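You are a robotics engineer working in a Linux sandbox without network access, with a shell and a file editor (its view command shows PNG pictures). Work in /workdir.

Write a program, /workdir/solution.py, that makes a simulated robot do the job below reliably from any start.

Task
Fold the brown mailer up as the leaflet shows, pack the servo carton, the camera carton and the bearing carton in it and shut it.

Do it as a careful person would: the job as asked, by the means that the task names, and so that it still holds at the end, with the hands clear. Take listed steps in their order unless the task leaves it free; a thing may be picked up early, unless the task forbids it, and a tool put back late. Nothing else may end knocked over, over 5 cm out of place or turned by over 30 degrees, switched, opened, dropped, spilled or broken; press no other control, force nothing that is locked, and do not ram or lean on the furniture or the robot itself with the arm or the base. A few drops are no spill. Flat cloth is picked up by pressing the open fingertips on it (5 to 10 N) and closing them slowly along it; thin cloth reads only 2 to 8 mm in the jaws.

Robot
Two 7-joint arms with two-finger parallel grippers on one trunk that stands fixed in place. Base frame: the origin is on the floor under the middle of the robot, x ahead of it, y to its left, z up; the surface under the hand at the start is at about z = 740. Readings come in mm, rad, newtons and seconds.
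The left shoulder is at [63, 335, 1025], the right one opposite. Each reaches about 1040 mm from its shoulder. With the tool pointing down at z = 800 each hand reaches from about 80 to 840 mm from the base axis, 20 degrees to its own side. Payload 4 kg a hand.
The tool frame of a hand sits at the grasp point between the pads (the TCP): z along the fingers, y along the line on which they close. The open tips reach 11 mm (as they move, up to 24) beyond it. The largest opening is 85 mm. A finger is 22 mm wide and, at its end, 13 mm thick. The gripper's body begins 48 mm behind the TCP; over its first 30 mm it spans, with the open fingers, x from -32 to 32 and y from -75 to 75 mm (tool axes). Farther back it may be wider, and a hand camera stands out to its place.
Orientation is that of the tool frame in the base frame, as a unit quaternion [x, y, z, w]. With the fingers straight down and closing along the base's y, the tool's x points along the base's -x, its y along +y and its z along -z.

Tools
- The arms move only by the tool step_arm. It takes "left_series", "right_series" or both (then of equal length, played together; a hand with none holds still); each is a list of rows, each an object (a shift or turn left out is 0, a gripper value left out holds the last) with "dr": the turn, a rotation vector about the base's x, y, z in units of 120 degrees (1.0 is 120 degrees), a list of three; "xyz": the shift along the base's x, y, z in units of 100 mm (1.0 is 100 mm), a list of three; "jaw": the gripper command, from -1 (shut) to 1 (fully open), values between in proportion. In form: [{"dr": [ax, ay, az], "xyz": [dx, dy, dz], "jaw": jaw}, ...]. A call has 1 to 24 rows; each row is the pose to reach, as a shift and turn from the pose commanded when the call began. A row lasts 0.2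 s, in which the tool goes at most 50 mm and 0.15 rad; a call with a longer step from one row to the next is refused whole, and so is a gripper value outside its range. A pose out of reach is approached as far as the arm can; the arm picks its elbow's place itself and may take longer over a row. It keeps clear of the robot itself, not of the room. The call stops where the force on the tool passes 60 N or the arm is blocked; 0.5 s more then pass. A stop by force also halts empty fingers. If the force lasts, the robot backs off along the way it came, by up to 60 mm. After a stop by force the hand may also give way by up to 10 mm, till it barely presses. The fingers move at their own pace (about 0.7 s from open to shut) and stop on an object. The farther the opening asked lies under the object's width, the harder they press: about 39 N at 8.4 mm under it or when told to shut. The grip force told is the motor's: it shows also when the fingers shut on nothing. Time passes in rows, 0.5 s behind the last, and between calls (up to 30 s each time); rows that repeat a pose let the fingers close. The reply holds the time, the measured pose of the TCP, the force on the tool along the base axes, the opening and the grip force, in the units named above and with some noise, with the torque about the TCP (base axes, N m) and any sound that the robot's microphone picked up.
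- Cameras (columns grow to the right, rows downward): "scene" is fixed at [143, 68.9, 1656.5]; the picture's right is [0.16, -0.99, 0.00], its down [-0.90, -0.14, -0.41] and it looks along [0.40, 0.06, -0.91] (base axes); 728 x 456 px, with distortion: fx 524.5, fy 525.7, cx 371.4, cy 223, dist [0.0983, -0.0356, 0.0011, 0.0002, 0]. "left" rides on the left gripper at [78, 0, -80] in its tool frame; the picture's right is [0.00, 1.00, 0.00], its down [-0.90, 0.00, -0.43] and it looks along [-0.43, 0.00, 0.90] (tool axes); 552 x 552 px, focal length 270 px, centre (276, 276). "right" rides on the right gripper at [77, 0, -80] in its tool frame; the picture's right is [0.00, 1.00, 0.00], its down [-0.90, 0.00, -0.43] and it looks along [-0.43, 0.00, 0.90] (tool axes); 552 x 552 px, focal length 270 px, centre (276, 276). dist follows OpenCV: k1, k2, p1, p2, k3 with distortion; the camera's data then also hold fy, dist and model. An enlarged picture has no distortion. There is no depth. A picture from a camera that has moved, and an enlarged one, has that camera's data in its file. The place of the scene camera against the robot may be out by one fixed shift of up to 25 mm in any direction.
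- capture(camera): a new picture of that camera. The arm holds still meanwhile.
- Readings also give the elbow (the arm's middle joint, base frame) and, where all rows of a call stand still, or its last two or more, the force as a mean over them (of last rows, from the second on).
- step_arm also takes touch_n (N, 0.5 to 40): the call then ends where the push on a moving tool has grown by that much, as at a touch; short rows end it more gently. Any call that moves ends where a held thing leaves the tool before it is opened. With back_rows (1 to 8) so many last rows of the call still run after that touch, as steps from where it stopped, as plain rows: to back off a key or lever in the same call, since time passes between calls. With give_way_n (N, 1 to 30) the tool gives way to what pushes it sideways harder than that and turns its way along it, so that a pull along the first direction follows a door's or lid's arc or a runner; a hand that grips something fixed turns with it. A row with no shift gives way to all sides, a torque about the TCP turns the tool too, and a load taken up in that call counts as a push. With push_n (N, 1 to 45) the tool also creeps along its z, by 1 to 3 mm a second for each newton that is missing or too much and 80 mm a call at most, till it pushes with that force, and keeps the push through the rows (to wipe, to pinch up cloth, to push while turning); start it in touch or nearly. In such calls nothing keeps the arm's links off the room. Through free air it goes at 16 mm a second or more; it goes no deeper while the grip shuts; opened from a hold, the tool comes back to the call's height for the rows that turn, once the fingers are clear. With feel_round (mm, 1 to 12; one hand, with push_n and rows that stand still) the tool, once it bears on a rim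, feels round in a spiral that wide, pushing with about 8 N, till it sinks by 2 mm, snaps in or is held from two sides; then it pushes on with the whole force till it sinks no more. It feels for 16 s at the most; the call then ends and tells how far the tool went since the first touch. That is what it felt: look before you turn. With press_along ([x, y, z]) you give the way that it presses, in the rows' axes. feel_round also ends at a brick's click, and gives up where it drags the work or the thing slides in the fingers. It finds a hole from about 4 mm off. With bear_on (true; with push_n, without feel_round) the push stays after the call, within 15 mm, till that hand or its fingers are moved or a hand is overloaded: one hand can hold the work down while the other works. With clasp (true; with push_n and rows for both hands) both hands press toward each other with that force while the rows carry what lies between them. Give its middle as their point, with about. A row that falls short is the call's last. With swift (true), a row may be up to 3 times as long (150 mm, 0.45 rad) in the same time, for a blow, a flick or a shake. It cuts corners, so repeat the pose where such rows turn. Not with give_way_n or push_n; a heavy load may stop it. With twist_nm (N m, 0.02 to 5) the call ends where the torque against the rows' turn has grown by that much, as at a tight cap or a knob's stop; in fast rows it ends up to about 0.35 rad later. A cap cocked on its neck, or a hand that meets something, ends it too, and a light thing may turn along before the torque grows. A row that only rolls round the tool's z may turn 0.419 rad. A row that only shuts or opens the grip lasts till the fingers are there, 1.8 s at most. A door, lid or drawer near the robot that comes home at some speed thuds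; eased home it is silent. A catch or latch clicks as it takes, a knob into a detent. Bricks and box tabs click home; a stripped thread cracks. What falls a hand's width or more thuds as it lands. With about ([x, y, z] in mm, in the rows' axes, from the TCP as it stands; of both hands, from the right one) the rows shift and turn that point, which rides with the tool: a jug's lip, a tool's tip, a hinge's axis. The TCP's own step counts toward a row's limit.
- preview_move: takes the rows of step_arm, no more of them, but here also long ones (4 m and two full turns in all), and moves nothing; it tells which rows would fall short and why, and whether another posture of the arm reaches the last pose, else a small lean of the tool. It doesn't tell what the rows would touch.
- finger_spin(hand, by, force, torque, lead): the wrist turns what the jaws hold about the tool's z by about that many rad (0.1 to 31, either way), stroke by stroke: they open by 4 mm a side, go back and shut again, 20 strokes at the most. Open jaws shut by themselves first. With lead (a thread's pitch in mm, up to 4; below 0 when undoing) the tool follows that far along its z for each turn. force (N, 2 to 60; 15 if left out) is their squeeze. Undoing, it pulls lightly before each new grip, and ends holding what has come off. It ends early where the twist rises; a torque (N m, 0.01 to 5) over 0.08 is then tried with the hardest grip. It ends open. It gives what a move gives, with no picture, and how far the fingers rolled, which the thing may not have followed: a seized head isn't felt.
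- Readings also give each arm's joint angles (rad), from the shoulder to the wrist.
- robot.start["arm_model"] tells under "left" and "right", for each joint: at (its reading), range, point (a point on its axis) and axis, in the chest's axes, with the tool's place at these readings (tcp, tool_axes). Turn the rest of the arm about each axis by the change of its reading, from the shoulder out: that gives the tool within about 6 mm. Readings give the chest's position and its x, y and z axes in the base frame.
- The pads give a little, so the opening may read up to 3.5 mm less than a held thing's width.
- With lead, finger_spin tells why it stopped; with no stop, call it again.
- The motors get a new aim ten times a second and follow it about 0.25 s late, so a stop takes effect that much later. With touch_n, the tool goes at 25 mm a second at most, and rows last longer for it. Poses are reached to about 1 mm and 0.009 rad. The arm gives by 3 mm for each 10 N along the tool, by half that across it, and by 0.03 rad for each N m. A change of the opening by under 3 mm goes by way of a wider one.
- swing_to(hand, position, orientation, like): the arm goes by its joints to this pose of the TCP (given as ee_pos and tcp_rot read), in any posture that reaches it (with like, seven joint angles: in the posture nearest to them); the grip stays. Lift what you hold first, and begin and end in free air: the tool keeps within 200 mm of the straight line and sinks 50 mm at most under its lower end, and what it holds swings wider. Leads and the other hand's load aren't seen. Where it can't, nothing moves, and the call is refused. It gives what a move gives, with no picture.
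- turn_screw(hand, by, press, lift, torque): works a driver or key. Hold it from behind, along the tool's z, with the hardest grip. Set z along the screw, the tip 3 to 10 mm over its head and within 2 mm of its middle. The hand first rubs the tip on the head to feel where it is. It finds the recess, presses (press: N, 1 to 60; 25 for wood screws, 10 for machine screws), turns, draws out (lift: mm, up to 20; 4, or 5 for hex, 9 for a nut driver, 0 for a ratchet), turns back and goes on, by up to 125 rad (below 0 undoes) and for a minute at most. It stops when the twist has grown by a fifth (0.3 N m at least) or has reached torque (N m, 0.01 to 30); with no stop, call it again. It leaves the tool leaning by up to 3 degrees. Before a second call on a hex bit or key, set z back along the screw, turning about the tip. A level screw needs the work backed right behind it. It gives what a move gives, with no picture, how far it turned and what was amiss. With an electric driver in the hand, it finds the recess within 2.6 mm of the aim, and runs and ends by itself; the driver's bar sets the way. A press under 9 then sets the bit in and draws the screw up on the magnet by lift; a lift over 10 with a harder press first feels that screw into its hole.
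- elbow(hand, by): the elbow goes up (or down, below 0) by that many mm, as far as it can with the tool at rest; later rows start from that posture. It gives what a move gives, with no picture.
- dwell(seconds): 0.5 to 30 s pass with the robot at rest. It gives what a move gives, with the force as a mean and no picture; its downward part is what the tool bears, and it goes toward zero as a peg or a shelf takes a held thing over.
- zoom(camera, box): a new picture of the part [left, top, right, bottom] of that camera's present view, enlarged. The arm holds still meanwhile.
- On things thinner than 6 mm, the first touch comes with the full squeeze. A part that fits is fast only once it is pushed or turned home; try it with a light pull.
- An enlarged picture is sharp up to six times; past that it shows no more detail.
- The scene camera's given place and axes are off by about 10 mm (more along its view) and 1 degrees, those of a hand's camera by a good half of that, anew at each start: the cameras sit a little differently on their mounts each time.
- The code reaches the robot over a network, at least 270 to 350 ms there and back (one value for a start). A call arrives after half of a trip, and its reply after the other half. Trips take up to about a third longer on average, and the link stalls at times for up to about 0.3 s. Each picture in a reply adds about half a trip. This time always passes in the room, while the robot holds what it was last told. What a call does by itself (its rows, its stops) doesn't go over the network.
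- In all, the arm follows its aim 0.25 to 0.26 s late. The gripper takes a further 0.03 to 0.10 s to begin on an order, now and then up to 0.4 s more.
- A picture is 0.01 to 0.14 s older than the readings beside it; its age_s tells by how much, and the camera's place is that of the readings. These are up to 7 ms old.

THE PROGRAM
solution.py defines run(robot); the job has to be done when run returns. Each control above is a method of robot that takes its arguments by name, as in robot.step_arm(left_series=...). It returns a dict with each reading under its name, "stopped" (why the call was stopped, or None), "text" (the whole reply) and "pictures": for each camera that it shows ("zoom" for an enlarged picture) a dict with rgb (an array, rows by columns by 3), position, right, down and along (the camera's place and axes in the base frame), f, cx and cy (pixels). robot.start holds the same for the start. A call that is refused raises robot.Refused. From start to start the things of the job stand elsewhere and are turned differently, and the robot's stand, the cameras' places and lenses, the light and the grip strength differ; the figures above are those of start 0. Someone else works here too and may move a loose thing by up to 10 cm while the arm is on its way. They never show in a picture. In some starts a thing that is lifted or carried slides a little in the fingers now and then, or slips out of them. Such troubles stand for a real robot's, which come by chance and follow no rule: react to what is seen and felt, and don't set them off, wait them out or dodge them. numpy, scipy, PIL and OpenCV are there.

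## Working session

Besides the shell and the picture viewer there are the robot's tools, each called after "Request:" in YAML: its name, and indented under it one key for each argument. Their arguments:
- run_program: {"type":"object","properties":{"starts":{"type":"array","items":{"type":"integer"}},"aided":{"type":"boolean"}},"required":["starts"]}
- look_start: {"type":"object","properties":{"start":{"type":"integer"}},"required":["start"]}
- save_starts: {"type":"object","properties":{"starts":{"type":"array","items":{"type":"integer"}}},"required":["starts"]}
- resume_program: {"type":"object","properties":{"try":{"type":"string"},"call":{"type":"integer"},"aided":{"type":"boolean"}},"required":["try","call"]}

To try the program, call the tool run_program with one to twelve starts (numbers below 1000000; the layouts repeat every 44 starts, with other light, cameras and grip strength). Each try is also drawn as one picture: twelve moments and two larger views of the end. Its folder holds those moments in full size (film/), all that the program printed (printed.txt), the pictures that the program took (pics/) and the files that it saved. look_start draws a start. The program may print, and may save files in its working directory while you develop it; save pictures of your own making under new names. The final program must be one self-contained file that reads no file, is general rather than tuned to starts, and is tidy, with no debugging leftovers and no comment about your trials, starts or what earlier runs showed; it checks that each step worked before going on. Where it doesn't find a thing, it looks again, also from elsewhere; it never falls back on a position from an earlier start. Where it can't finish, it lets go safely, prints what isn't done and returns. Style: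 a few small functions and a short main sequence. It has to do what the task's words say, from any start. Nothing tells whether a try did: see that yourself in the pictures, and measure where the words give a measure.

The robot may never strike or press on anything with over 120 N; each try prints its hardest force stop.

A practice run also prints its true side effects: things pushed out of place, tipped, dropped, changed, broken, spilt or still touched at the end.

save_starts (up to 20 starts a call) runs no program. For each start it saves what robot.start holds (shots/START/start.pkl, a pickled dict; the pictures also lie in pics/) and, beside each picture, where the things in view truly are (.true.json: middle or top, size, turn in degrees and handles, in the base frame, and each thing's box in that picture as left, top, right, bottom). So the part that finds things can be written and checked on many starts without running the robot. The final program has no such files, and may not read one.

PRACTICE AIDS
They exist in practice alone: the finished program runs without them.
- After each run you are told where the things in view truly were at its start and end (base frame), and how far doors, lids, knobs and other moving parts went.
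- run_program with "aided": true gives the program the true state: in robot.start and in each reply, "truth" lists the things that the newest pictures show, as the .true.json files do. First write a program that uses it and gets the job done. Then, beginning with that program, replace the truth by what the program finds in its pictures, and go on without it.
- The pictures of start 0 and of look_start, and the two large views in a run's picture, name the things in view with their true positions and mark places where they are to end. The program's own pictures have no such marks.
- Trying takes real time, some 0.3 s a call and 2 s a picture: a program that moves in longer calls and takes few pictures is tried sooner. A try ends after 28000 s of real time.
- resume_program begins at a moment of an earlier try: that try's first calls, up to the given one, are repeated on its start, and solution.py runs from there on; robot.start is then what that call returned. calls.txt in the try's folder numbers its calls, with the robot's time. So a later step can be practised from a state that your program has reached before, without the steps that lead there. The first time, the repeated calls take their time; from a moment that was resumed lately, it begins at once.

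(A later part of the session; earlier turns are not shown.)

Request:
run_program:
  starts: [29,43,11,39,22,35]
  aided: true

```text
start 29: the program ran to its end; ended at 1073 s after 494 calls; force stops 1, the hardest at 60 N; side effects: none; picture: runs/059_start29/film.png
truly, at the start (base frame, mm): brown mailer middle [532.0, 154.0, 741.0], turned -168.0 degrees; servo carton middle [631.0, -133.0, 750.0], turned -45.0 degrees; brown mailer inside top [533.0, 150.0, 742.0], turned -168.0 degrees; camera carton middle [621.0, -231.0, 748.0], turned 53.0 degrees; bearing carton middle [714.0, -181.0, 748.0], turned 63.0 degrees; brown mailer front wall middle [515.0, 234.0, 741.0], turned to 0.0 degrees (shut 90.0, open 0.0); brown mailer right front ear middle [411.0, 211.0, 741.0], turned to -0.0 degrees (shut 90.0, open 0.0); brown mailer tuck flap middle [581.0, -79.0, 741.0], turned to -0.0 degrees (shut 90.0, open 0.0); brown mailer right outer wall middle [417.0, 130.0, 741.0], turned to -0.0 degrees (shut 90.0, open 0.0); brown mailer left front ear middle [620.0, 255.0, 741.0], turned to -0.0 degrees (shut 90.0, open 0.0); brown mailer right wall top middle [385.0, 123.0, 741.0], turned to -0.0 degrees (shut 90.0, open 0.0); brown mailer right lid wing middle [468.0, -25.0, 741.0], turned to 0.0 degrees (shut 90.0, open 0.0); brown mailer left outer wall middle [647.0, 179.0, 741.0], turned to -0.0 degrees (shut 90.0, open 0.0); pin cap middle [510.0, 418.0, 752.0], turned 90.0 degrees; brown mailer back wall middle [549.0, 74.0, 741.0], turned to -0.0 degrees (shut 90.0, open 0.0); pin cap middle [445.0, 418.0, 752.0], turned 90.0 degrees
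truly, at the end (base frame, mm): brown mailer middle [471.0, 151.0, 741.0], turned -80.0 degrees; servo carton middle [560.0, -164.0, 750.0], turned 4.0 degrees; brown mailer inside top [475.0, 151.0, 742.0], turned -80.0 degrees; camera carton middle [621.0, -231.0, 748.0], turned 53.0 degrees; bearing carton middle [714.0, -181.0, 748.0], turned 63.0 degrees; brown mailer right inner wall middle [496.0, 4.0, 812.0], turned to 24.5 degrees (shut 90.0, open 0.0); claw link middle [445.0, 495.0, 757.0], turned -90.0 degrees; pin cap middle [445.0, 418.0, 752.0], turned 90.0 degrees; brown mailer right lid wing middle [547.0, 63.0, 851.0], turned to 6.3 degrees (shut 90.0, open 0.0); brown mailer right wall top middle [494.0, 18.0, 783.0], turned to 0.9 degrees (shut 90.0, open 0.0); gear arm middle [510.0, 495.0, 757.0], turned -90.0 degrees; brown mailer left lid wing middle [515.0, 259.0, 851.0], turned to 0.1 degrees (shut 90.0, open 0.0); pin cap middle [510.0, 418.0, 752.0], turned 90.0 degrees; brown mailer left inner wall middle [447.0, 286.0, 787.0], turned to 72.8 degrees (shut 90.0, open 0.0); brown mailer right front ear middle [453.0, 61.0, 772.0], turned to 87.3 degrees (shut 90.0, open 0.0); brown mailer tuck flap middle [533.0, 161.0, 927.0], turned to -5.3 degrees (shut 90.0, open 0.0)
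truly, parts that move: brown mailer front wall turns from 90 (shut) to 0 (open) degrees: 0 at the start, 0 to 147.1 on the way, 83.4 at the end; brown mailer right front ear turns from 90 (shut) to 0 (open) degrees: -0 at the start, -20.5 to 148.2 on the way, 87.3 at the end; brown mailer tuck flap turns from 90 (shut) to 0 (open) degrees: -0 at the start, -44.6 to 88.2 on the way, -5.3 at the end; brown mailer right outer wall turns from 90 (shut) to 0 (open) degrees: -0 at the start, -5 to 90.2 on the way, 41.5 at the end; brown mailer left front ear turns from 90 (shut) to 0 (open) degrees: -0 at the start, -20.2 to 90.9 on the way, 55.5 at the end; brown mailer right wall top turns from 90 (shut) to 0 (open) degrees: -0 at the start, -3 to 13.1 on the way, 0.9 at the end; brown mailer right lid wing turns from 90 (shut) to 0 (open) degrees: 0 at the start, 0 to 20.7 on the way, 6.3 at the end; brown mailer left outer wall turns from 90 (shut) to 0 (open) degrees: -0 at the start, -0.1 to 90.9 on the way, 14.2 at the end
lock_side: the mailer is not seen
lock_side: the left hand was stopped in row 3 (left hand): the force on the tool passed its limit at 60 N (the readings are from after the stop); the commanded pose is now the measured one
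lock_side: the left outer crease stands at 12 degrees
lock_side: the left outer crease stands at 12 degrees
Not done: lock_side, lock_side, put_in, slide_aside, put_in, slide_aside, put_in, fold_wing, fold_tuck, fold_wing, shut

start 43: the program ran to its end; ended at 1368 s after 647 calls; force stops 2, the hardest at 60 N; side effects: spares mailer flap is still touched; picture: runs/059_start43/film.png
truly, at the start (base frame, mm): brown mailer middle [438.0, 196.0, 741.0], turned -77.0 degrees; servo carton middle [563.0, -21.0, 750.0], turned -115.0 degrees; brown mailer inside top [442.0, 197.0, 742.0], turned -77.0 degrees; camera carton middle [697.0, 122.0, 748.0], turned -16.0 degrees; bearing carton middle [671.0, 11.0, 748.0], turned -73.0 degrees; brown mailer left back ear middle [492.0, 318.0, 741.0], turned to 0.0 degrees (shut 90.0, open 0.0); brown mailer left inner wall middle [396.0, 374.0, 741.0], turned to -0.0 degrees (shut 90.0, open 0.0); brown mailer left wall top middle [404.0, 342.0, 741.0], turned to -0.0 degrees (shut 90.0, open 0.0); brown mailer left lid wing middle [573.0, 330.0, 741.0], turned to 0.0 degrees (shut 90.0, open 0.0); brown mailer right inner wall middle [481.0, 18.0, 741.0], turned to -0.0 degrees (shut 90.0, open 0.0); brown mailer left outer wall middle [411.0, 310.0, 741.0], turned to -0.0 degrees (shut 90.0, open 0.0); brown mailer right wall top middle [473.0, 49.0, 741.0], turned to -0.0 degrees (shut 90.0, open 0.0); blue plug middle [628.0, -235.0, 745.0], turned -90.0 degrees; blue lead middle [521.0, -265.0, 742.0]; pin cap middle [510.0, 568.0, 752.0], turned 90.0 degrees; pin cap middle [445.0, 568.0, 752.0], turned 90.0 degrees
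truly, at the end (base frame, mm): brown mailer middle [500.0, 288.0, 741.0], turned -91.0 degrees; servo carton middle [503.0, 289.0, 753.0], turned -1.0 degrees; brown mailer inside top [504.0, 288.0, 742.0], turned -91.0 degrees; camera carton middle [518.0, 238.0, 750.0], turned 0.0 degrees; bearing carton middle [485.0, 335.0, 750.0], turned -178.0 degrees; brown mailer tuck flap middle [484.0, 288.0, 878.0], turned to 95.4 degrees (shut 90.0, open 0.0); brown mailer right lid wing middle [514.0, 193.0, 842.0], turned to 37.2 degrees (shut 90.0, open 0.0); brown mailer right wall top middle [498.0, 204.0, 802.0], turned to 88.0 degrees (shut 90.0, open 0.0); brown mailer right front ear middle [468.0, 204.0, 770.0], turned to 89.4 degrees (shut 90.0, open 0.0); brown mailer right inner wall middle [498.0, 207.0, 773.0], turned to 91.3 degrees (shut 90.0, open 0.0); brown mailer front wall middle [448.0, 289.0, 771.0], turned to 88.8 degrees (shut 90.0, open 0.0); brown mailer right outer wall middle [498.0, 201.0, 772.0], turned to 89.5 degrees (shut 90.0, open 0.0); brown mailer lid middle [528.0, 287.0, 847.0], turned to 24.1 degrees (shut 90.0, open 0.0); brown mailer back wall middle [550.0, 287.0, 772.0], turned to 91.2 degrees (shut 90.0, open 0.0); brown mailer left lid wing middle [510.0, 365.0, 838.0], turned to 90.0 degrees (shut 90.0, open 0.0); brown mailer left wall top middle [502.0, 372.0, 802.0], turned to 84.9 degrees (shut 90.0, open 0.0)
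truly, parts that move: brown mailer left back ear turns from 90 (shut) to 0 (open) degrees: 0 at the start, 0 to 150.7 on the way, 89.5 at the end; brown mailer left inner wall turns from 90 (shut) to 0 (open) degrees: -0 at the start, -0 to 126.2 on the way, 94.4 at the end; brown mailer left wall top turns from 90 (shut) to 0 (open) degrees: -0 at the start, -3 to 85 on the way, 84.9 at the end; brown mailer left lid wing turns from 90 (shut) to 0 (open) degrees: 0 at the start, 0 to 164.8 on the way, 90 at the end; brown mailer right inner wall turns from 90 (shut) to 0 (open) degrees: -0 at the start, -0 to 128.1 on the way, 91.3 at the end; brown mailer left outer wall turns from 90 (shut) to 0 (open) degrees: -0 at the start, -0 to 90.5 on the way, 89.6 at the end; brown mailer right wall top turns from 90 (shut) to 0 (open) degrees: -0 at the start, -1.8 to 88 on the way, 88 at the end; brown mailer right outer wall turns from 90 (shut) to 0 (open) degrees: -0 at the start, -0.1 to 90.5 on the way, 89.5 at the end
raise_back: the back crease stands at -0 degrees
shut: the mailer has been moved
shut: the mailer has been moved
shut: the mailer has been moved
shut: the mailer has been moved
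debug stop

start 11: the program ran to its end; ended at 1334 s after 593 calls; force stops 0; side effects: none; picture: runs/059_start11/film.png
truly, at the start (base frame, mm): brown mailer middle [430.0, 94.0, 741.0], turned 93.0 degrees; servo carton middle [550.0, -186.0, 750.0], turned 18.0 degrees; brown mailer inside top [426.0, 94.0, 742.0], turned 93.0 degrees; camera carton middle [359.0, -189.0, 748.0], turned -173.0 degrees; bearing carton middle [459.0, -183.0, 748.0], turned -26.0 degrees; blue lead middle [471.0, -415.0, 742.0]; blue plug middle [578.0, -385.0, 745.0], turned -90.0 degrees; blue plug middle [578.0, -445.0, 745.0], turned -90.0 degrees; brown mailer front wall middle [512.0, 98.0, 741.0], turned to 0.0 degrees (shut 90.0, open 0.0); brown mailer right outer wall middle [425.0, 211.0, 741.0], turned to -0.0 degrees (shut 90.0, open 0.0); red plug middle [579.0, -524.0, 746.0], turned -90.0 degrees; brown mailer right front ear middle [505.0, 204.0, 741.0], turned to -0.0 degrees (shut 90.0, open 0.0); brown mailer back wall middle [349.0, 90.0, 741.0], turned to 0.0 degrees (shut 90.0, open 0.0); brown mailer right wall top middle [423.0, 244.0, 741.0], turned to -0.0 degrees (shut 90.0, open 0.0); brown mailer right back ear middle [346.0, 196.0, 741.0], turned to 0.0 degrees (shut 90.0, open 0.0); brown mailer right inner wall middle [422.0, 276.0, 741.0], turned to -0.0 degrees (shut 90.0, open 0.0)
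truly, at the end (base frame, mm): brown mailer middle [474.0, 143.0, 741.0], turned -78.0 degrees; servo carton middle [477.0, 150.0, 753.0], turned 12.0 degrees; camera carton middle [500.0, 100.0, 750.0], turned -168.0 degrees; claw link middle [395.0, 495.0, 757.0], turned -90.0 degrees; pin cap middle [395.0, 418.0, 752.0], turned 90.0 degrees; gear arm middle [460.0, 495.0, 757.0], turned -90.0 degrees; pin cap middle [460.0, 418.0, 752.0], turned 90.0 degrees; brown mailer right wall top middle [493.0, 60.0, 802.0], turned to 85.1 degrees (shut 90.0, open 0.0); brown mailer right front ear middle [465.0, 54.0, 769.0], turned to 89.5 degrees (shut 90.0, open 0.0); parts board middle [510.0, 470.0, 747.0], turned -90.0 degrees; brown mailer right outer wall middle [493.0, 58.0, 772.0], turned to 89.6 degrees (shut 90.0, open 0.0); brown mailer right lid wing middle [493.0, 68.0, 778.0], turned to 89.3 degrees (shut 90.0, open 0.0); brown mailer right inner wall middle [492.0, 64.0, 773.0], turned to 94.2 degrees (shut 90.0, open 0.0); brown mailer left wall top middle [456.0, 225.0, 802.0], turned to 81.6 degrees (shut 90.0, open 0.0); right claw finger middle [582.0, 512.0, 764.0], turned -90.0 degrees; brown mailer lid middle [476.0, 143.0, 800.0], turned to 92.7 degrees (shut 90.0, open 0.0)
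truly, parts that move: brown mailer front wall turns from 90 (shut) to 0 (open) degrees: 0 at the start, 0 to 143.9 on the way, 91.2 at the end; brown mailer right outer wall turns from 90 (shut) to 0 (open) degrees: -0 at the start, -1 to 90.6 on the way, 89.6 at the end; brown mailer right front ear turns from 90 (shut) to 0 (open) degrees: -0 at the start, -11.4 to 150.2 on the way, 89.5 at the end; brown mailer back wall turns from 90 (shut) to 0 (open) degrees: 0 at the start, -0.1 to 91.3 on the way, 89.3 at the end; brown mailer right wall top turns from 90 (shut) to 0 (open) degrees: -0 at the start, -3.5 to 88.7 on the way, 85.1 at the end; brown mailer right back ear turns from 90 (shut) to 0 (open) degrees: 0 at the start, -5.7 to 147.1 on the way, 89.4 at the end; brown mailer right inner wall turns from 90 (shut) to 0 (open) degrees: -0 at the start, -0 to 127.9 on the way, 94.2 at the end; brown mailer left inner wall turns from 90 (shut) to 0 (open) degrees: -0 at the start, -0 to 127.8 on the way, 97.6 at the end
fold_tuck: the tuck crease stands at 20 degrees
The mailer is folded, packed and shut.

start 39: the program ran to its end; ended at 1208 s after 540 calls; force stops 0; side effects: none; picture: runs/059_start39/film.png
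truly, at the start (base frame, mm): brown mailer middle [408.0, 141.0, 741.0], turned -153.0 degrees; servo carton middle [351.0, -115.0, 750.0], turned 115.0 degrees; brown mailer inside top [409.0, 137.0, 742.0], turned -153.0 degrees; camera carton middle [620.0, -114.0, 748.0], turned 79.0 degrees; bearing carton middle [502.0, -204.0, 748.0], turned 131.0 degrees; blue plug middle [529.0, -335.0, 745.0], turned -90.0 degrees; brown mailer tuck flap middle [516.0, -71.0, 741.0], turned to -0.0 degrees (shut 90.0, open 0.0); brown mailer left outer wall middle [512.0, 194.0, 741.0], turned to -0.0 degrees (shut 90.0, open 0.0); brown mailer left wall top middle [542.0, 209.0, 741.0], turned to -0.0 degrees (shut 90.0, open 0.0); brown mailer left front ear middle [466.0, 260.0, 741.0], turned to -0.0 degrees (shut 90.0, open 0.0); brown mailer left inner wall middle [570.0, 224.0, 741.0], turned to -0.0 degrees (shut 90.0, open 0.0); brown mailer left back ear middle [539.0, 118.0, 741.0], turned to 0.0 degrees (shut 90.0, open 0.0); blue lead middle [421.0, -365.0, 742.0]; brown mailer front wall middle [371.0, 213.0, 741.0], turned to 0.0 degrees (shut 90.0, open 0.0); blue plug middle [529.0, -395.0, 745.0], turned -90.0 degrees; brown mailer right lid wing middle [393.0, -49.0, 741.0], turned to 0.0 degrees (shut 90.0, open 0.0)
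truly, at the end (base frame, mm): brown mailer middle [474.0, 154.0, 741.0], turned -77.0 degrees; servo carton middle [475.0, 157.0, 753.0], turned -167.0 degrees; camera carton middle [501.0, 113.0, 750.0], turned 104.0 degrees; pin cap middle [345.0, 468.0, 752.0], turned 90.0 degrees; pin cap middle [410.0, 468.0, 752.0], turned 90.0 degrees; claw link middle [345.0, 545.0, 757.0], turned -90.0 degrees; gear arm middle [410.0, 545.0, 757.0], turned -90.0 degrees; parts board middle [460.0, 520.0, 747.0], turned -90.0 degrees; brown mailer right wall top middle [494.0, 71.0, 802.0], turned to 85.1 degrees (shut 90.0, open 0.0); brown mailer right front ear middle [466.0, 65.0, 770.0], turned to 89.5 degrees (shut 90.0, open 0.0); gear cover middle [538.0, 478.0, 756.0], turned -90.0 degrees; right claw finger middle [532.0, 562.0, 764.0], turned -90.0 degrees; brown mailer right outer wall middle [495.0, 69.0, 772.0], turned to 89.6 degrees (shut 90.0, open 0.0); brown mailer right lid wing middle [493.0, 79.0, 778.0], turned to 90.9 degrees (shut 90.0, open 0.0); brown mailer right inner wall middle [493.0, 75.0, 773.0], turned to 94.2 degrees (shut 90.0, open 0.0); brown mailer left wall top middle [455.0, 236.0, 802.0], turned to 86.6 degrees (shut 90.0, open 0.0)
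truly, parts that move: brown mailer tuck flap turns from 90 (shut) to 0 (open) degrees: -0 at the start, -37.1 to 117 on the way, 87.9 at the end; brown mailer left outer wall turns from 90 (shut) to 0 (open) degrees: -0 at the start, -0.1 to 90.5 on the way, 89.6 at the end; brown mailer left wall top turns from 90 (shut) to 0 (open) degrees: -0 at the start, -3.1 to 87.2 on the way, 86.6 at the end; brown mailer left front ear turns from 90 (shut) to 0 (open) degrees: -0 at the start, -17.8 to 150.4 on the way, 90 at the end; brown mailer left inner wall turns from 90 (shut) to 0 (open) degrees: -0 at the start, -0 to 127.3 on the way, 92.7 at the end; brown mailer left back ear turns from 90 (shut) to 0 (open) degrees: 0 at the start, -0.9 to 147.2 on the way, 89.4 at the end; brown mailer front wall turns from 90 (shut) to 0 (open) degrees: 0 at the start, 0 to 146.2 on the way, 90.2 at the end; brown mailer right lid wing turns from 90 (shut) to 0 (open) degrees: 0 at the start, 0 to 165.2 on the way, 90.9 at the end
The mailer is folded, packed and shut.

start 22: the program ran to its end; ended at 1563 s after 710 calls; force stops 0; side effects: none; picture: runs/059_start22/film.png
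truly, at the start (base frame, mm): brown mailer middle [537.0, 191.0, 741.0], turned -138.0 degrees; servo carton middle [454.0, -123.0, 750.0], turned 54.0 degrees; brown mailer inside top [539.0, 188.0, 742.0], turned -138.0 degrees; camera carton middle [741.0, -168.0, 748.0], turned 144.0 degrees; bearing carton middle [658.0, -143.0, 748.0], turned 157.0 degrees; brown mailer front wall middle [483.0, 252.0, 741.0], turned to 0.0 degrees (shut 90.0, open 0.0); brown mailer left front ear middle [563.0, 321.0, 741.0], turned to -0.0 degrees (shut 90.0, open 0.0); brown mailer right front ear middle [404.0, 180.0, 741.0], turned to -0.0 degrees (shut 90.0, open 0.0); pin cap middle [510.0, 418.0, 752.0], turned 90.0 degrees; pin cap middle [445.0, 418.0, 752.0], turned 90.0 degrees; brown mailer left outer wall middle [625.0, 269.0, 741.0], turned to -0.0 degrees (shut 90.0, open 0.0); brown mailer right outer wall middle [449.0, 113.0, 741.0], turned to -0.0 degrees (shut 90.0, open 0.0); brown mailer back wall middle [591.0, 130.0, 741.0], turned to -0.0 degrees (shut 90.0, open 0.0); brown mailer left wall top middle [649.0, 291.0, 741.0], turned to -0.0 degrees (shut 90.0, open 0.0); brown mailer right wall top middle [424.0, 91.0, 741.0], turned to -0.0 degrees (shut 90.0, open 0.0); brown mailer left back ear middle [669.0, 202.0, 741.0], turned to 0.0 degrees (shut 90.0, open 0.0)
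truly, at the end (base frame, mm): claw link middle [445.0, 495.0, 757.0], turned -90.0 degrees; pin cap middle [445.0, 418.0, 752.0], turned 90.0 degrees; brown mailer right wall top middle [493.0, 59.0, 802.0], turned to 84.7 degrees (shut 90.0, open 0.0); gear arm middle [510.0, 495.0, 757.0], turned -90.0 degrees; pin cap middle [510.0, 418.0, 752.0], turned 90.0 degrees; brown mailer right outer wall middle [493.0, 57.0, 772.0], turned to 89.6 degrees (shut 90.0, open 0.0); brown mailer right lid wing middle [493.0, 67.0, 777.0], turned to 89.6 degrees (shut 90.0, open 0.0); brown mailer right inner wall middle [492.0, 63.0, 773.0], turned to 94.6 degrees (shut 90.0, open 0.0); parts board middle [560.0, 470.0, 747.0], turned -90.0 degrees; brown mailer left wall top middle [462.0, 225.0, 802.0], turned to 88.8 degrees (shut 90.0, open 0.0); brown mailer lid middle [479.0, 143.0, 800.0], turned to 92.3 degrees (shut 90.0, open 0.0); brown mailer front wall middle [427.0, 133.0, 771.0], turned to 90.5 degrees (shut 90.0, open 0.0); brown mailer tuck flap middle [430.0, 134.0, 771.0], turned to 87.2 degrees (shut 90.0, open 0.0); brown mailer left outer wall middle [462.0, 228.0, 772.0], turned to 89.5 degrees (shut 90.0, open 0.0); brown mailer left lid wing middle [466.0, 218.0, 777.0], turned to 90.8 degrees (shut 90.0, open 0.0); brown mailer left inner wall middle [463.0, 222.0, 772.0], turned to 90.5 degrees (shut 90.0, open 0.0)
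truly, parts that move: brown mailer front wall turns from 90 (shut) to 0 (open) degrees: 0 at the start, 0 to 145 on the way, 90.5 at the end; brown mailer left front ear turns from 90 (shut) to 0 (open) degrees: -0 at the start, -13.8 to 149.3 on the way, 89.4 at the end; brown mailer right front ear turns from 90 (shut) to 0 (open) degrees: -0 at the start, -13.8 to 153.6 on the way, 89.5 at the end; brown mailer left outer wall turns from 90 (shut) to 0 (open) degrees: -0 at the start, -0 to 90.6 on the way, 89.5 at the end; brown mailer right outer wall turns from 90 (shut) to 0 (open) degrees: -0 at the start, -2 to 90.5 on the way, 89.6 at the end; brown mailer back wall turns from 90 (shut) to 0 (open) degrees: -0 at the start, -0 to 90.1 on the way, 89.9 at the end; brown mailer left wall top turns from 90 (shut) to 0 (open) degrees: -0 at the start, -3 to 90.8 on the way, 88.8 at the end; brown mailer right wall top turns from 90 (shut) to 0 (open) degrees: -0 at the start, -3 to 89 on the way, 84.7 at the end
shut: the lid crease stands at 23 degrees
shut: the lid crease stands at 17 degrees
shut: the lid crease stands at 17 degrees
shut: the lid crease stands at 18 degrees
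Not done: shut

start 35: the program ran to its end; ended at 1349 s after 631 calls; force stops 0; side effects: none; picture: runs/059_start35/film.png
truly, at the start (base frame, mm): brown mailer middle [512.0, 99.0, 741.0], turned -45.0 degrees; servo carton middle [505.0, -205.0, 750.0], turned -123.0 degrees; brown mailer inside top [515.0, 102.0, 742.0], turned -45.0 degrees; camera carton middle [615.0, -122.0, 748.0], turned -143.0 degrees; bearing carton middle [510.0, -118.0, 748.0], turned -81.0 degrees; brown mailer left back ear middle [493.0, 231.0, 741.0], turned to 0.0 degrees (shut 90.0, open 0.0); blue lead middle [471.0, -465.0, 742.0]; brown mailer left outer wall middle [429.0, 182.0, 741.0], turned to -0.0 degrees (shut 90.0, open 0.0); blue plug middle [579.0, -435.0, 745.0], turned -90.0 degrees; brown mailer left lid wing middle [556.0, 284.0, 741.0], turned to 0.0 degrees (shut 90.0, open 0.0); brown mailer back wall middle [570.0, 157.0, 741.0], turned to -0.0 degrees (shut 90.0, open 0.0); brown mailer left wall top middle [405.0, 205.0, 741.0], turned to -0.0 degrees (shut 90.0, open 0.0); brown mailer left inner wall middle [382.0, 228.0, 741.0], turned to -0.0 degrees (shut 90.0, open 0.0); brown mailer lid middle [626.0, 214.0, 741.0], turned to -0.0 degrees (shut 90.0, open 0.0); pin cap middle [460.0, 368.0, 752.0], turned 90.0 degrees; brown mailer left front ear middle [380.0, 118.0, 741.0], turned to -0.0 degrees (shut 90.0, open 0.0)
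truly, at the end (base frame, mm): brown mailer middle [474.0, 105.0, 741.0], turned -77.0 degrees; servo carton middle [479.0, 110.0, 753.0], turned -167.0 degrees; brown mailer inside top [478.0, 106.0, 742.0], turned -77.0 degrees; camera carton middle [499.0, 66.0, 750.0], turned -169.0 degrees; claw link middle [395.0, 445.0, 757.0], turned -90.0 degrees; brown mailer right wall top middle [492.0, 23.0, 802.0], turned to 85.3 degrees (shut 90.0, open 0.0); gear arm middle [460.0, 445.0, 757.0], turned -90.0 degrees; pin cap middle [395.0, 368.0, 752.0], turned 90.0 degrees; brown mailer right front ear middle [465.0, 17.0, 769.0], turned to 89.5 degrees (shut 90.0, open 0.0); pin cap middle [460.0, 368.0, 752.0], turned 90.0 degrees; brown mailer right lid wing middle [493.0, 30.0, 778.0], turned to 89.0 degrees (shut 90.0, open 0.0); brown mailer right outer wall middle [493.0, 20.0, 772.0], turned to 89.6 degrees (shut 90.0, open 0.0); brown mailer right inner wall middle [492.0, 26.0, 773.0], turned to 94.0 degrees (shut 90.0, open 0.0); parts board middle [510.0, 420.0, 747.0], turned -90.0 degrees; brown mailer lid middle [476.0, 106.0, 800.0], turned to 92.5 degrees (shut 90.0, open 0.0); brown mailer front wall middle [424.0, 94.0, 771.0], turned to 91.2 degrees (shut 90.0, open 0.0)
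truly, parts that move: brown mailer left back ear turns from 90 (shut) to 0 (open) degrees: 0 at the start, -1 to 146.8 on the way, 90 at the end; brown mailer left outer wall turns from 90 (shut) to 0 (open) degrees: -0 at the start, -0.1 to 90.9 on the way, 89.6 at the end; brown mailer left lid wing turns from 90 (shut) to 0 (open) degrees: 0 at the start, 0 to 172 on the way, 94.4 at the end; brown mailer back wall turns from 90 (shut) to 0 (open) degrees: -0 at the start, -0 to 91.3 on the way, 89.2 at the end; brown mailer left wall top turns from 90 (shut) to 0 (open) degrees: -0 at the start, -1.4 to 83.1 on the way, 79 at the end; brown mailer left inner wall turns from 90 (shut) to 0 (open) degrees: -0 at the start, -0 to 127 on the way, 100.2 at the end; brown mailer lid turns from 90 (shut) to 0 (open) degrees: -0 at the start, -7.8 to 92.6 on the way, 92.5 at the end; brown mailer left front ear turns from 90 (shut) to 0 (open) degrees: -0 at the start, -14.2 to 151 on the way, 90 at the end
slide_aside: the mailer has been moved
fold_tuck: the tuck crease stands at 21 degrees
The mailer is folded, packed and shut.
```

```bash
cd /workdir; W=210 dev/lg 059_start29 | sed -n '/STEP 12/,$p' | head -40;  W=210 dev/lg 059_start43 | sed -n '/STEP 5 /,/STEP 6/p;/STEP 21/,$p'; W=210 dev/lg 059_start22 | sed -n '/STEP 23/,$p'
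```

```text
#249 STEP 12 raise_side right t=599 17:49:18
#252   fit 1 m 1.04 d 0.5 [465.7 143.4  11.9] err [ 1.7 -0.6 -0.1] 
#262   fit 1 m 1.08 d 0.7 [465.9 144.2  11.9] err [ 1.9  0.2 -0.1] 
#262  confirm right inner 23 | Fr 88/86 Ba 78/82 Li 12/7 LFE 9/88 LBE 89/88 RFE 88/88 RBE 86/88 RO 5/-0 RI 21/23
#265   fit 1 m 1.08 d 0.4 [465.  144.3  12.1] err [1.  0.3 0.1] 
#274   fit 1 m 1.20 d 0.3 [465.6 143.3  12. ] err [ 1.6  0.3 -0. ] 
#274  confirm right outer 43 | Fr 88/79 Ba 78/79 Li 12/11 LFE 9/88 LBE 88/88 RFE 88/88 RBE 86/88 RW 7/6 RO 43/43 RI 25/27
#274 STEP 13 raise_side left t=647 17:50:05
#279   fit 1 m 1.15 d 0.3 [464.1 143.6  12. ] err [ 1.1 -0.4  0. ] 
#285   fit 1 m 0.83 d 0.6 [463.3 144.   11.9] err [ 0.3 -1.  -0.1] 
#293   fit 1 m 1.12 d 0.7 [464.9 143.9  12.4] err [ 0.9 -0.1  0.4] 
#293  confirm left inner 27 | Fr 87/86 Ba 78/82 Li 12/7 LFE 9/88 LBE 88/88 LI 26/27 RFE 88/88 RBE 86/88 RW 7/0 RO 43/42
#296   fit 1 m 1.57 d 0.5 [465.4 143.6  12.3] err [ 1.4 -0.4 -0.7] 
#306   fit 1 m 1.31 d 0.7 [465.4 144.4  11.9] err [ 0.4 -0.6 -0.1] 
#306  confirm left outer 39 | Fr 68/68 Ba 78/79 Li 12/11 LFE 61/88 LBE 89/88 LO 38/39 LI 27/26 RFE 88/88 RBE 86/88 RW 7/0 RO 43/42
#306 STEP 14 lock_side left t=707 17:51:03
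#310   fit 1 m 0.96 d 0.5 [466.1 144.9  12.3] err [ 1.1 -0.1  0.3] 
#342   fit 1 m 0.41 d 0.6 [459.1 147.9   8.4] err [-7.9  0.9 -2.6] 
#343   fit 3 m 0.44 d 0.4 [458.2 148.2   8.2] err [-8.8  1.2 -2.8] 
#343  confirm left outer 45 | Fr 69/86 Ba 78/85 Li 12/10 LFE 68/90 LBE 89/90 LO 47/45 LI 73/95 RFE 88/90 RBE 86/90 RW 6/1 RO 42/44 RI 25/25
#343 FAILED the mailer is not seen [-20 220 140] F[0 0 0] [ -3 -15   1] F[ 1 -1 24] [-65.  58. -96. 117.  54.  72. 118.] [  9.  84. -85.  80.  80.  71. 104.]
#355   fit 1 m 0.55 d 0.5 [467.5 151.2  10. ] err [ 2.5  6.2 -1. ] 
#363   fit 1 m 0.68 d 0.5 [465.  145.8  11.1] err [-1.  -0.2  0.1] 
#373 held-stop
#377 STOP stopped in row 3 (left hand): the force on the tool passed its limit at 60 N (the readings are from  [29 76 39] F[-18  -9  57] [ 4 -7  3] F[ 3  0 24]
#377 FAILED the left hand was stopped in row 3 (left hand): the force on the tool passed its limit at 60 N (the readings are from after the stop); the commanded p [29 76 39] F[-18  -9  57] [ 4 -7  3] F[ 3  0 24
#391   fit 1 m 0.55 d 0.5 [468.9 147.5   9.9] err [-0.1 -0.5 -0.1] 
#399   fit 1 m 0.74 d 0.8 [469.4 150.7   9.3] err [-0.6  1.7 -0.7] 
#433   fit 1 m 1.02 d 0.4 [471.8 150.8   9.4] err [ 0.8  0.8 -0.6] 
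#433  confirm left outer 12 | Fr 83/85 Ba 78/82 Li 13/7 LFE 55/90 LBE 89/90 LO 14/12 RFE 87/88 RBE 86/88 RW 6/0 RO 42/42 RI 25/25
#433 FAILED the left outer crease stands at 12 degrees [-21 220 140] F[ 0  0 -2] [ -4 -14   1] F[-1 -1 23] [-65.  58. -95. 114.  53.  73. 124.] [ 11.  82. -82.  78.  78.  69. 103.]
#445   fit 1 m 0.91 d 0.3 [471.4 149.    9.6] err [ 1.4 -1.  -0.4] 
#452   fit 1 m 1.12 d 0.6 [471.3 151.3   9.9] err [ 0.3  1.3 -0.1] 
#485   fit 1 m 1.00 d 0.4 [472.  151.8   9.5] err [ 1.   0.8 -0.5] 
#485  confirm left outer 12 | Fr 83/86 Ba 78/83 Li 13/7 LFE 56/90 LBE 89/90 LO 14/12 RFE 87/88 RBE 86/88 RW 6/0 RO 42/42 RI 24/25
#485 FAILED the left outer crease stands at 12 degrees [-22 220 140] F[ 0 -1  0] [ -2 -14   1] F[-2 -2 24] [-65.  58. -94. 114.  54.  73. 123.] [ 11.  82. -82.  77.  78.  69. 103.]
#494 END t=1072 17:56:05
18:03
#154 STEP 5 raise_back left t=318 17:44:45
#156   fit 1 m 1.08 d 0.2 [433.6 189.9  15.5] err [0.6 0.9 0.5] 
#161   fit 1 m 1.03 d 0.4 [434.2 189.6  15.6] err [ 1.2 -0.4  0.6] 
#168 STOP stopped in row 2 (right hand): the force on the tool passed its limit at 60 N (the readings are from [272  10   0] F[-1  0  1] [ 5 -7  3] F[-2 -1  5]
#173   fit 1 m 1.14 d 0.5 [428.9 189.8  16.3] err [ 1.9 -0.2  0.3] 
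#173  confirm tuck 19 | Fr 88/90 Tu 18/19 LFE -11/-8 RFE -11/-8
#174 held-stop
#177   fit 1 m 1.04 d 0.3 [427.7 190.2  16.3] err [0.7 0.2 0.3] 
#183   fit 1 m 0.78 d 0.2 [428.3 189.8  16.4] err [ 1.3 -0.2  0.4] 
#187 held-stop
#196   fit 1 m 0.85 d 0.3 [423.5 189.3  17.5] err [0.5 1.3 0.5] 
#196  confirm back -0 | Fr 88/89 LFE -11/-8 RFE -11/-10
#196 FAILED the back crease stands at -0 degrees [ -7  14 247] F[0 0 0] [   1 -190    5] F[-2 -3 24] [-32.  38. -87.  99.  39.  81.  12.] [-12.  79. -76.  93.  65.  54.  35.]
#201 held-stop
#207   fit 1 m 0.98 d 0.4 [423.5 189.   17.4] err [0.5 1.  0.4] 
#213   fit 1 m 0.72 d 0.3 [424.2 188.   17.4] err [ 1.2 -0.   0.4] 
#225   fit 1 m 0.93 d 0.3 [424.9 189.4  17.3] err [0.9 0.4 0.3] 
#225  confirm back 79 | Fr 88/89 Ba 78/79 Li 14/12 Tu -5/-4 RFE -11/-11
#228 held-stop
#230 STEP 6 move_on t=515 17:47:37
#526 STEP 21 fold_wing left t=1073 17:55:39
#531   fit 1 m 1.10 d 0.4 [496.3 199.4   7.5] err [ 2.3  1.4 -0.5] 
#534   fit 1 m 1.13 d 0.4 [496.2 199.2   7.3] err [ 2.2  1.2 -0.7] 
#540   fit 1 m 1.19 d 0.6 [499.3 199.3   8.3] err [4.3 0.3 0.3] 
#552   fit 1 m 1.15 d 0.7 [498.7 200.3   8.5] err [2.7 0.3 0.5] 
#552  confirm left wing 94 | Fr 89/88 Ba 83/86 Li 11/7 Tu 2/3 LW 90/94 RFE 91/90 RBE 90/90 RW 3/1 RO 90/91 RR 81/85 RI 98/95
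#552 STEP 22 fold_tuck right t=1137 17:56:37
#553 held-stop
#561   fit 1 m 1.08 d 0.5 [497.1 199.9   8.8] err [ 1.1 -0.1  0.8] 
#564   fit 1 m 0.98 d 0.6 [497.7 200.1   9.2] err [1.7 0.1 1.2] 
#570   fit 1 m 1.35 d 0.6 [499.3 200.1   8.8] err [3.3 0.1 0.8] 
#586   fit 1 m 1.49 d 0.7 [501.5 198.8   8.8] err [ 4.5 -0.2  0.8] 
#586  confirm tuck 53 | Fr 89/87 Ba 83/86 Li 11/8 Tu 56/53 LFE 90/90 LBE 91/90 LW 90/90 LO 90/90 LR 85/85 LI 94/95 RW 3/2
#586 STEP 23 fold_wing right t=1243 17:58:02
#588   fit 1 m 1.38 d 0.7 [501.7 198.8   8.8] err [ 4.7 -0.2  0.8] 
#599   fit 1 m 0.07 d 1.6 [489.3 195.3   9.6] err [ 6.3  4.3 11.6] 
#600   fit 3 m 0.95 d 0.2 [484.  190.8  -1.9] err [ 1.  -0.2  0.1] 
#600  confirm right wing 99 | Fr 89/79 Ba 91/90 Li 16/17 Tu 56/33 LFE 89/90 LBE 90/90 LW 90/84 LO 90/90 LR 85/85 LI 94/95 RW 46/99 RR 82/85 RI 97/95
#600 STEP 24 shut right t=1276 17:58:39
#607   fit 1 m 0.07 d 4.9 [471.7 186.4  -4.4] err [44.7 -1.6 -1.4] 
#609   fit 3 m 0.93 d 0.2 [428.8 187.7  -2.9] err [ 1.8 -0.3  0.1] 
#609 FAILED the mailer has been moved [-72 278 280] F[0 0 0] [  4 -29 105] F[2 0 6] [ -80.   45. -104.  102.   43.   92.  152.] [ 30.  64. -63.  61.  54.  81.   6.]
#620   fit 1 m 0.05 d 5.3 [432.8 183.5  -2.4] err [-19.2 -41.5  -0.4] 
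#622   fit 3 m 1.12 d 0.2 [452.7 225.1  -1.5] err [0.7 0.1 0.5] 
#622 FAILED the mailer has been moved [-90 242 280] F[0 1 1] [-77 -72 100] F[0 0 2] [ -80.   45. -105.  102.   43.   92.  152.] [ 28.  67. -75.  71.  63.  85.  -8.]
#632   fit 1 m 0.00 d 8.1 [452.7 225.1  -1.5] err [-22.3 -30.9  -0.5] 
#634   fit 3 m 1.19 d 0.3 [476.2 256.9  -0.6] err [1.2 0.9 0.4] 
#634 FAILED the mailer has been moved [-108  212  280] F[0 0 0] [-75 -66 102] F[0 0 1] [ -80.   45. -105.  102.   43.   92.  152.] [ 35.  65. -63.  58.  54.  83.   4.]
#644   fit 1 m 0.04 d 6.5 [476.2 256.1  -0.7] err [-23.8 -31.9   0.3] 
#646   fit 3 m 1.15 d 0.2 [500.6 288.9  -1. ] err [0.6 0.9 0. ] 
#646 FAILED the mailer has been moved [-133  179  280] F[0 1 0] [-76 -71 101] F[-1  1  1] [ -80.   45. -105.  102.   43.   92.  152.] [ 39.  69. -63.  46.  56.  87.  10.]
#647 angles Fr 89/87 Ba 91/89 Li 24/27 Tu 95/74 LW 90/92 LR 85/85 RFE 89/90 RW 37/95 RO 90/90 RR 88/85 RI 91/95
#647 END t=1365 17:59:44
18:03
#523 STEP 23 fold_wing right t=1104 17:56:17
#525   fit 1 m 1.35 d 0.7 [474.5 147.2  10.5] err [1.5 0.2 0.5] 
#536   fit 1 m 1.30 d 0.8 [474.  146.5  10.1] err [1.  0.5 0.1] 
#536  confirm right wing 94 | Fr 85/86 Ba 84/85 Li 12/11 Tu 55/56 LFE 90/90 LBE 90/90 LW 91/83 LO 90/91 LR 89/85 LI 90/95 RW 90/94
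#536 STEP 24 shut right t=1136 17:56:51
#540   fit 1 m 1.05 d 0.2 [474.1 146.8  10.3] err [1.1 0.8 0.3] 
#560   fit 1 m 0.85 d 0.3 [474.6 146.2  10.8] err [0.6 1.2 0.8] 
#560  confirm lid 23 | Fr 90/91 Ba 90/88 Li 92/23 Tu 87/88 LFE 90/90 LBE 90/90 LW 91/92 LO 90/90 LR 89/85 LI 90/95 RW 90/62 RO 90/90 RR 85/85 RI 94/95
#560 FAILED the lid crease stands at 23 degrees [-13  93  60] F[ 0  2 20] [  98 -150  140] F[1 0 0] [ -45.   55.  -72.  119.   56.   42. -157.] [-11.  71. -75.  68.  38.  62.  56.]
#575   fit 1 m 0.99 d 0.4 [474.7 145.3  10.4] err [0.7 0.3 0.4] 
#578   fit 1 m 1.36 d 0.6 [475.  145.4  10.6] err [1.  0.4 0.6] 
#586   fit 1 m 0.76 d 0.3 [474.7 145.9  10.6] err [0.7 0.9 0.6] 
#606   fit 1 m 0.86 d 0.3 [475.8 145.4  10.6] err [0.8 1.4 0.6] 
#606  confirm lid 17 | Fr 90/91 Ba 90/88 Li 92/17 Tu 87/88 LW 91/92 LO 90/90 LR 89/85 LI 90/95 RW 90/88 RO 90/90 RR 85/85 RI 94/95
#606 FAILED the lid crease stands at 17 degrees [-14  92  60] F[-1  1 20] [  98 -149  140] F[ 0 -1  1] [ -45.   55.  -72.  119.   56.   42. -156.] [-11.  71. -75.  67.  37.  62.  56.]
#611 held-stop
#622   fit 1 m 1.00 d 0.4 [476.  144.4  10.4] err [1.  0.4 0.4] 
#625   fit 1 m 1.30 d 0.6 [476.2 144.5  10.5] err [1.2 0.5 0.5] 
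#633   fit 1 m 0.73 d 0.3 [476.1 144.8  10.5] err [1.1 0.8 0.5] 
#653   fit 1 m 0.87 d 0.3 [476.8 144.2  10.7] err [0.8 1.2 0.7] 
#653  confirm lid 17 | Fr 90/90 Ba 90/88 Li 92/17 Tu 87/88 LW 91/92 LO 90/90 LR 89/85 LI 90/95 RW 90/87 RO 90/90 RR 85/85 RI 94/95
#653 FAILED the lid crease stands at 17 degrees [-15  92  60] F[-1  1 19] [  99 -150  140] F[0 0 0] [ -44.   55.  -71.  119.   56.   42. -157.] [-11.  71. -75.  67.  38.  63.  56.]
#669   fit 1 m 1.03 d 0.4 [477.1 143.5  10.3] err [1.1 0.5 0.3] 
#672   fit 1 m 1.33 d 0.6 [477.3 143.8  10.5] err [1.3 0.8 0.5] old
#680   fit 1 m 0.78 d 0.3 [477.1 144.   10.5] err [1.1 1.  0.5] old
#700   fit 1 m 0.87 d 0.3 [478.2 143.5  10.9] err [2.2 0.5 0.9] old
#700  confirm lid 18 | Fr 90/91 Ba 90/88 Li 92/18 LW 91/92 LO 90/90 LR 89/85 LI 90/95 RW 90/81 RO 90/90 RR 85/85 RI 95/95
#700 FAILED the lid crease stands at 18 degrees [-14  92  60] F[-2  2 21] [  98 -150  140] F[0 0 0] [ -45.   56.  -72.  119.   57.   42. -157.] [-11.  71. -75.  67.  38.  62.  57.]
#710 END t=1563 18:02:15
18:03
```

```bash
cd /workdir; for s in 11 39 35; do W=200 dev/lg 059_start$s 'FAILED|STOP|confirm (tuck|lid|left wing|right wing)' | grep -v '^[0-9][0-9]:'; done; W=200 dev/lg 059_start35 | grep -B6 -A3 'has been moved'
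```

```text
== 059_start11
#116  confirm tuck 30 | Fr 86/95 Tu 28/30 LFE -1/-8 RFE -1/-8
#474  confirm left wing 90 | Fr 86/87 Ba 90/85 LW 95/90 RFE 90/90 RBE 90/90 RW 3/11 RO 90/93 RR 88/85 RI 91/95
#508  confirm tuck 20 | Fr 86/88 Ba 87/86 Li 2/5 Tu 57/20 LFE 90/90 LW 95/91 LO 90/89 LR 82/85 LI 98/95 RW 3/-0 RR 88/85
#508 FAILED the tuck crease stands at 20 degrees [-15  96  59] F[-2  0 19] [ 58 -17 251] F[0 0 0] [ -44.   51.  -67.  121.   53.   37. -155.] [ 10.  61. -78.  54.  44.  78. 129.]
#551  confirm tuck 34 | Fr 86/85 Ba 83/84 Tu 63/34 LFE 89/90 LBE 89/90 LW 95/93 LO 90/88 LR 82/85 LI 98/95 RW 3/2 RR 87/85
#564  confirm right wing 95 | Fr 86/86 Ba 89/85 Li -1/5 Tu 63/22 LFE 89/90 LBE 90/90 LW 95/92 LO 90/88 LR 82/85 LI 98/95 RW 89/95 RR 86/85
#588  confirm lid 93 | Fr 91/92 Ba 89/88 Li 93/93 Tu 87/88 LFE 90/90 LW 94/92 LO 90/91 LR 82/85 LI 98/95 RW 89/92 RO 90/90 RR 85/85 RI 94/95
== 059_start39
#117  confirm tuck 31 | Fr 87/90 Tu 29/31 LFE -6/-8 RFE -6/-8
#464  confirm left wing 94 | Fr 87/88 Ba 88/86 LW 91/94 RFE 90/90 RBE 90/90 RW 7/7 RO 90/91 RR 86/85 RI 93/95
#498  confirm tuck 56 | Fr 87/89 Ba 88/86 Li 0/3 Tu 57/56 LFE 90/90 LW 91/90 LO 90/89 LR 87/85 LI 93/95 RW 4/4 RR 86/85
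#511  confirm right wing 92 | Fr 87/87 Ba 90/85 Li -1/7 Tu 57/52 LFE 90/90 LW 91/92 LO 90/90 LR 87/85 LI 93/95 RW 91/92 RR 86/85
#535  confirm lid 92 | Fr 90/91 Ba 90/88 Li 92/92 Tu 88/88 LW 91/92 LO 90/91 LR 87/85 LI 93/95 RFE 90/90 RW 91/92 RO 90/90 RR 85/85 RI 94/95
== 059_start35
#131  confirm tuck 30 | Fr 86/95 Tu 28/30 LFE -1/-8 RFE -1/-8
#428 FAILED the mailer has been moved [-21 181 138] F[-1  1  0] [ 59 -61 248] F[0 0 0] [-58.  57. -96. 118.  54.  70. 110.] [  3.  67. -93.  60.  57.  84. 124.]
#508  confirm left wing 93 | Fr 89/89 Ba 91/86 LW 95/93 RFE 90/90 RBE 90/90 RW 1/14 RO 90/91 RR 86/85 RI 93/95
#543  confirm tuck 21 | Fr 89/89 Ba 88/86 Li 1/5 Tu 58/21 LFE 90/90 LW 95/90 LO 90/88 LR 79/85 LI 100/95 RR 86/85
#543 FAILED the tuck crease stands at 21 degrees [-17  94  61] F[-2  1 20] [ 57 -17 250] F[0 1 1] [ -32.   44.  -57.  122.   43.   28. -154.] [  4.  60. -80.  60.  43.  78. 130.]
#588  confirm tuck 34 | Fr 89/86 Ba 83/84 Tu 63/34 LFE 91/90 LBE 90/90 LW 94/89 LO 90/87 LR 79/85 LI 100/95 RR 86/85
#601  confirm right wing 101 | Fr 89/86 Ba 89/85 Li -1/8 Tu 63/19 LFE 90/90 LBE 90/90 LW 94/93 LO 90/88 LR 79/85 LI 100/95 RW 88/101 RR 86/85
#626  confirm lid 93 | Fr 91/92 Ba 89/88 Li 92/93 Tu 87/88 LW 94/92 LO 90/91 LR 79/85 LI 100/95 RW 89/92 RO 90/90 RR 85/85 RI 94/95
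#407   fit 1 m 1.28 d 0.3 [468.1 102.3  12.1] err [-0.9 -0.7  0.1] 
#417   fit 1 m 1.13 d 0.6 [469.3 101.5  12.3] err [ 0.3 -1.5  0.3] 
#417   carton bearing [454.5 113.   12.8] err [-0.5 -1.  -0.2] ('in', array([-11.4,  13.7,  10. ]), 0)
#417 STEP 19 slide_aside right bearing 1 -10 -8 t=849 17:53:06
#426   fit 1 m 0.19 d 2.4 [471.5  96.   12.1] err [  8.5 -45.    0.1] 
#428   fit 3 m 0.97 d 0.2 [462.8 139.6  12.3] err [-0.2 -1.4  0.3] 
#428 FAILED the mailer has been moved [-21 181 138] F[-1  1  0] [ 59 -61 248] F[0 0 0] [-58.  57. -96. 118.  54.  70. 110.] [  3.  67. -93.  60.  57.  84. 124.]
#439   fit 1 m 1.55 d 0.6 [462.8 140.6  12.2] err [-0.2 -0.4  0.2] 
#446   fit 1 m 1.41 d 0.4 [464.4 103.9  11.5] err [-2.6 -1.1 -0.5] 
#456   fit 1 m 1.07 d 0.5 [468.4 104.2  11.6] err [ 1.4 -0.8 -0.4] 
```

```bash
cd /workdir; W=200 dev/lg 059_start29 | sed -n '/STEP 7/,/STEP 12/p'; dev/J 059_start29 188 205;  dev/J 059_start43 586 600
```

```text
#165 STEP 7 fold_ear left back t=418 17:46:45
#169   fit 1 m 0.97 d 0.2 [464.9 144.   11.6] err [ 0.9  0.  -0.4] 
#175   fit 1 m 1.08 d 0.2 [465.8 145.2  11.7] err [ 1.8  0.2 -0.3] 
#183   fit 1 m 1.13 d 0.2 [465.8 145.3  11.6] err [ 0.8 -0.7 -0.4] 
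#183  confirm left back ear 88 | Fr 88/88 Ba 70/71 LFE -8/-8 LBE 89/88 RFE 1/3
#183 STEP 8 fold_ear left front t=458 17:47:18
#186   fit 1 m 0.93 d 0.3 [466.4 145.4  11.7] err [ 1.4 -0.6 -0.3] 
#194   fit 1 m 0.85 d 0.3 [487.2 132.6  -3.9] err [ 1.2 -0.4  0.1] 
#194  confirm left front ear 88 | Fr 88/87 Ba 72/75 Li 14/7 LFE 9/88 LBE 89/88
#194 STEP 9 fold_ear right back t=484 17:47:43
#200   fit 1 m 1.66 d 0.4 [479.8 132.6  -3.6] err [-3.2 -0.4  0.4] 
#208   fit 1 m 1.66 d 0.3 [463.  143.9  12.2] err [-0.  -1.1  0.2] 
#212   fit 1 m 1.15 d 0.2 [464.4 144.6  11.9] err [ 1.4 -0.4 -0.1] 
#218   fit 1 m 0.72 d 0.5 [464.5 144.5  11.9] err [ 1.5 -0.5 -0.1] 
#226   fit 1 m 0.94 d 0.2 [463.8 143.8  12.2] err [ 0.8 -0.2  0.2] 
#226  confirm right back ear 88 | Fr 88/88 Ba 68/68 Li 14/10 LFE 9/88 LBE 89/88 RBE 86/88 RW 0/4
#226 STEP 10 fold_ear right front t=552 17:48:34
#229   fit 1 m 0.77 d 0.3 [465.  143.6  11.9] err [ 2.  -0.4 -0.1] 
#237   fit 1 m 0.94 d 0.2 [464.8 143.4  12. ] err [ 1.8 -0.6  0. ] 
#237  confirm right front ear 88 | Fr 81/81 Ba 68/69 Li 14/7 LFE 9/88 LBE 89/88 RFE 88/88 RBE 86/88
#237 STEP 11 square_walls right t=578 17:48:57
#240   fit 1 m 0.88 d 1.0 [464.9 143.2  12. ] err [ 1.9 -0.8 -0. ] 
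#249   fit 1 m 1.07 d 0.2 [465.5 143.5  12. ] err [ 1.5 -0.5 -0. ] 
#249  confirm back 79 | Fr 88/85 Ba 78/79 Li 12/11 LFE 9/88 LBE 89/88 RFE 88/88 RBE 86/88 RW 7/6
#249 STEP 12 raise_side right t=599 17:49:18
#188 | elbow | [-84 121 16] F[1 -1 1] | [-3 -14 1] F[-2 -4 24] 
#189 | [-30 64 18] F[0 0 0] | [3 -19 1] F[6 -10 24] 
#190 | dwell | [-30 64 18] F[0 0 0] | [2 -18 1] F[6 -7 23] 
#191 | [-25 129 18] F[0 0 0] | [2 -18 1] F[6 -7 24] 
#192 | [-21 166 66] F[0 0 0] | [2 -18 1] F[4 -7 23] 
#195 | [-90 166 242] F[-1 0 1] | [-15 -5 1] F[6 -6 22] 
#196 | [-139 329 282] F[1 0 0] | [-15 -5 1] F[5 -6 23] 
#197 | [-138 330 282] F[0 -1 0] | [-24 -5 25] F[-1 0 0] 
#198 | [-138 330 282] F[0 0 0] | [-24 -6 101] F[0 -1 0] 
#199 | [-138 330 282] F[0 1 0] | [-52 -33 100] F[0 0 0] 
#201 | [-129 331 282] F[0 1 0] | [-52 -34 100] F[0 0 0] 
#202 | [-129 331 282] F[1 1 0] | [-53 -33 42] F[0 0 0] 
#203 | [-129 331 282] F[0 0 0] | [-53 -34 42] F[0 0 0] 
#204 | [-129 331 282] F[0 0 1] | [-53 -34 50] F[0 0 0] 
#205 | [-129 331 282] F[0 0 -1] | [-58 -36 42] F[-1 0 1] 
#587 | [-18 93 61] F[-1 0 19] | [59 -20 251] F[0 -1 0] 
#589 | [-18 93 61] F[-1 0 18] | [21 -200 239] F[0 0 1] 
#590 | [-18 93 61] F[-1 1 19] | [19 -199 141] F[0 1 0] 
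#591 | [-18 93 61] F[0 1 19] | [107 -122 104] F[0 0 -1] 
#592 | [-18 96 61] F[-1 5 20] | [44 -88 106] F[2 -6 3] 
#593 | [-18 96 61] F[-2 4 20] | [52 -49 105] F[1 -5 0] 
#594 | dwell | [-18 96 61] F[-1 4 20] | [52 -49 105] F[2 -3 1] 
#595 | [-21 93 59] F[-3 0 20] | [51 -165 104] F[0 -1 0] 
#596 | [-21 93 59] F[-3 0 19] | [50 -166 250] F[0 1 0] 
#597 | [-21 93 59] F[-3 0 18] | [61 -17 249] F[-1 0 0] 
```

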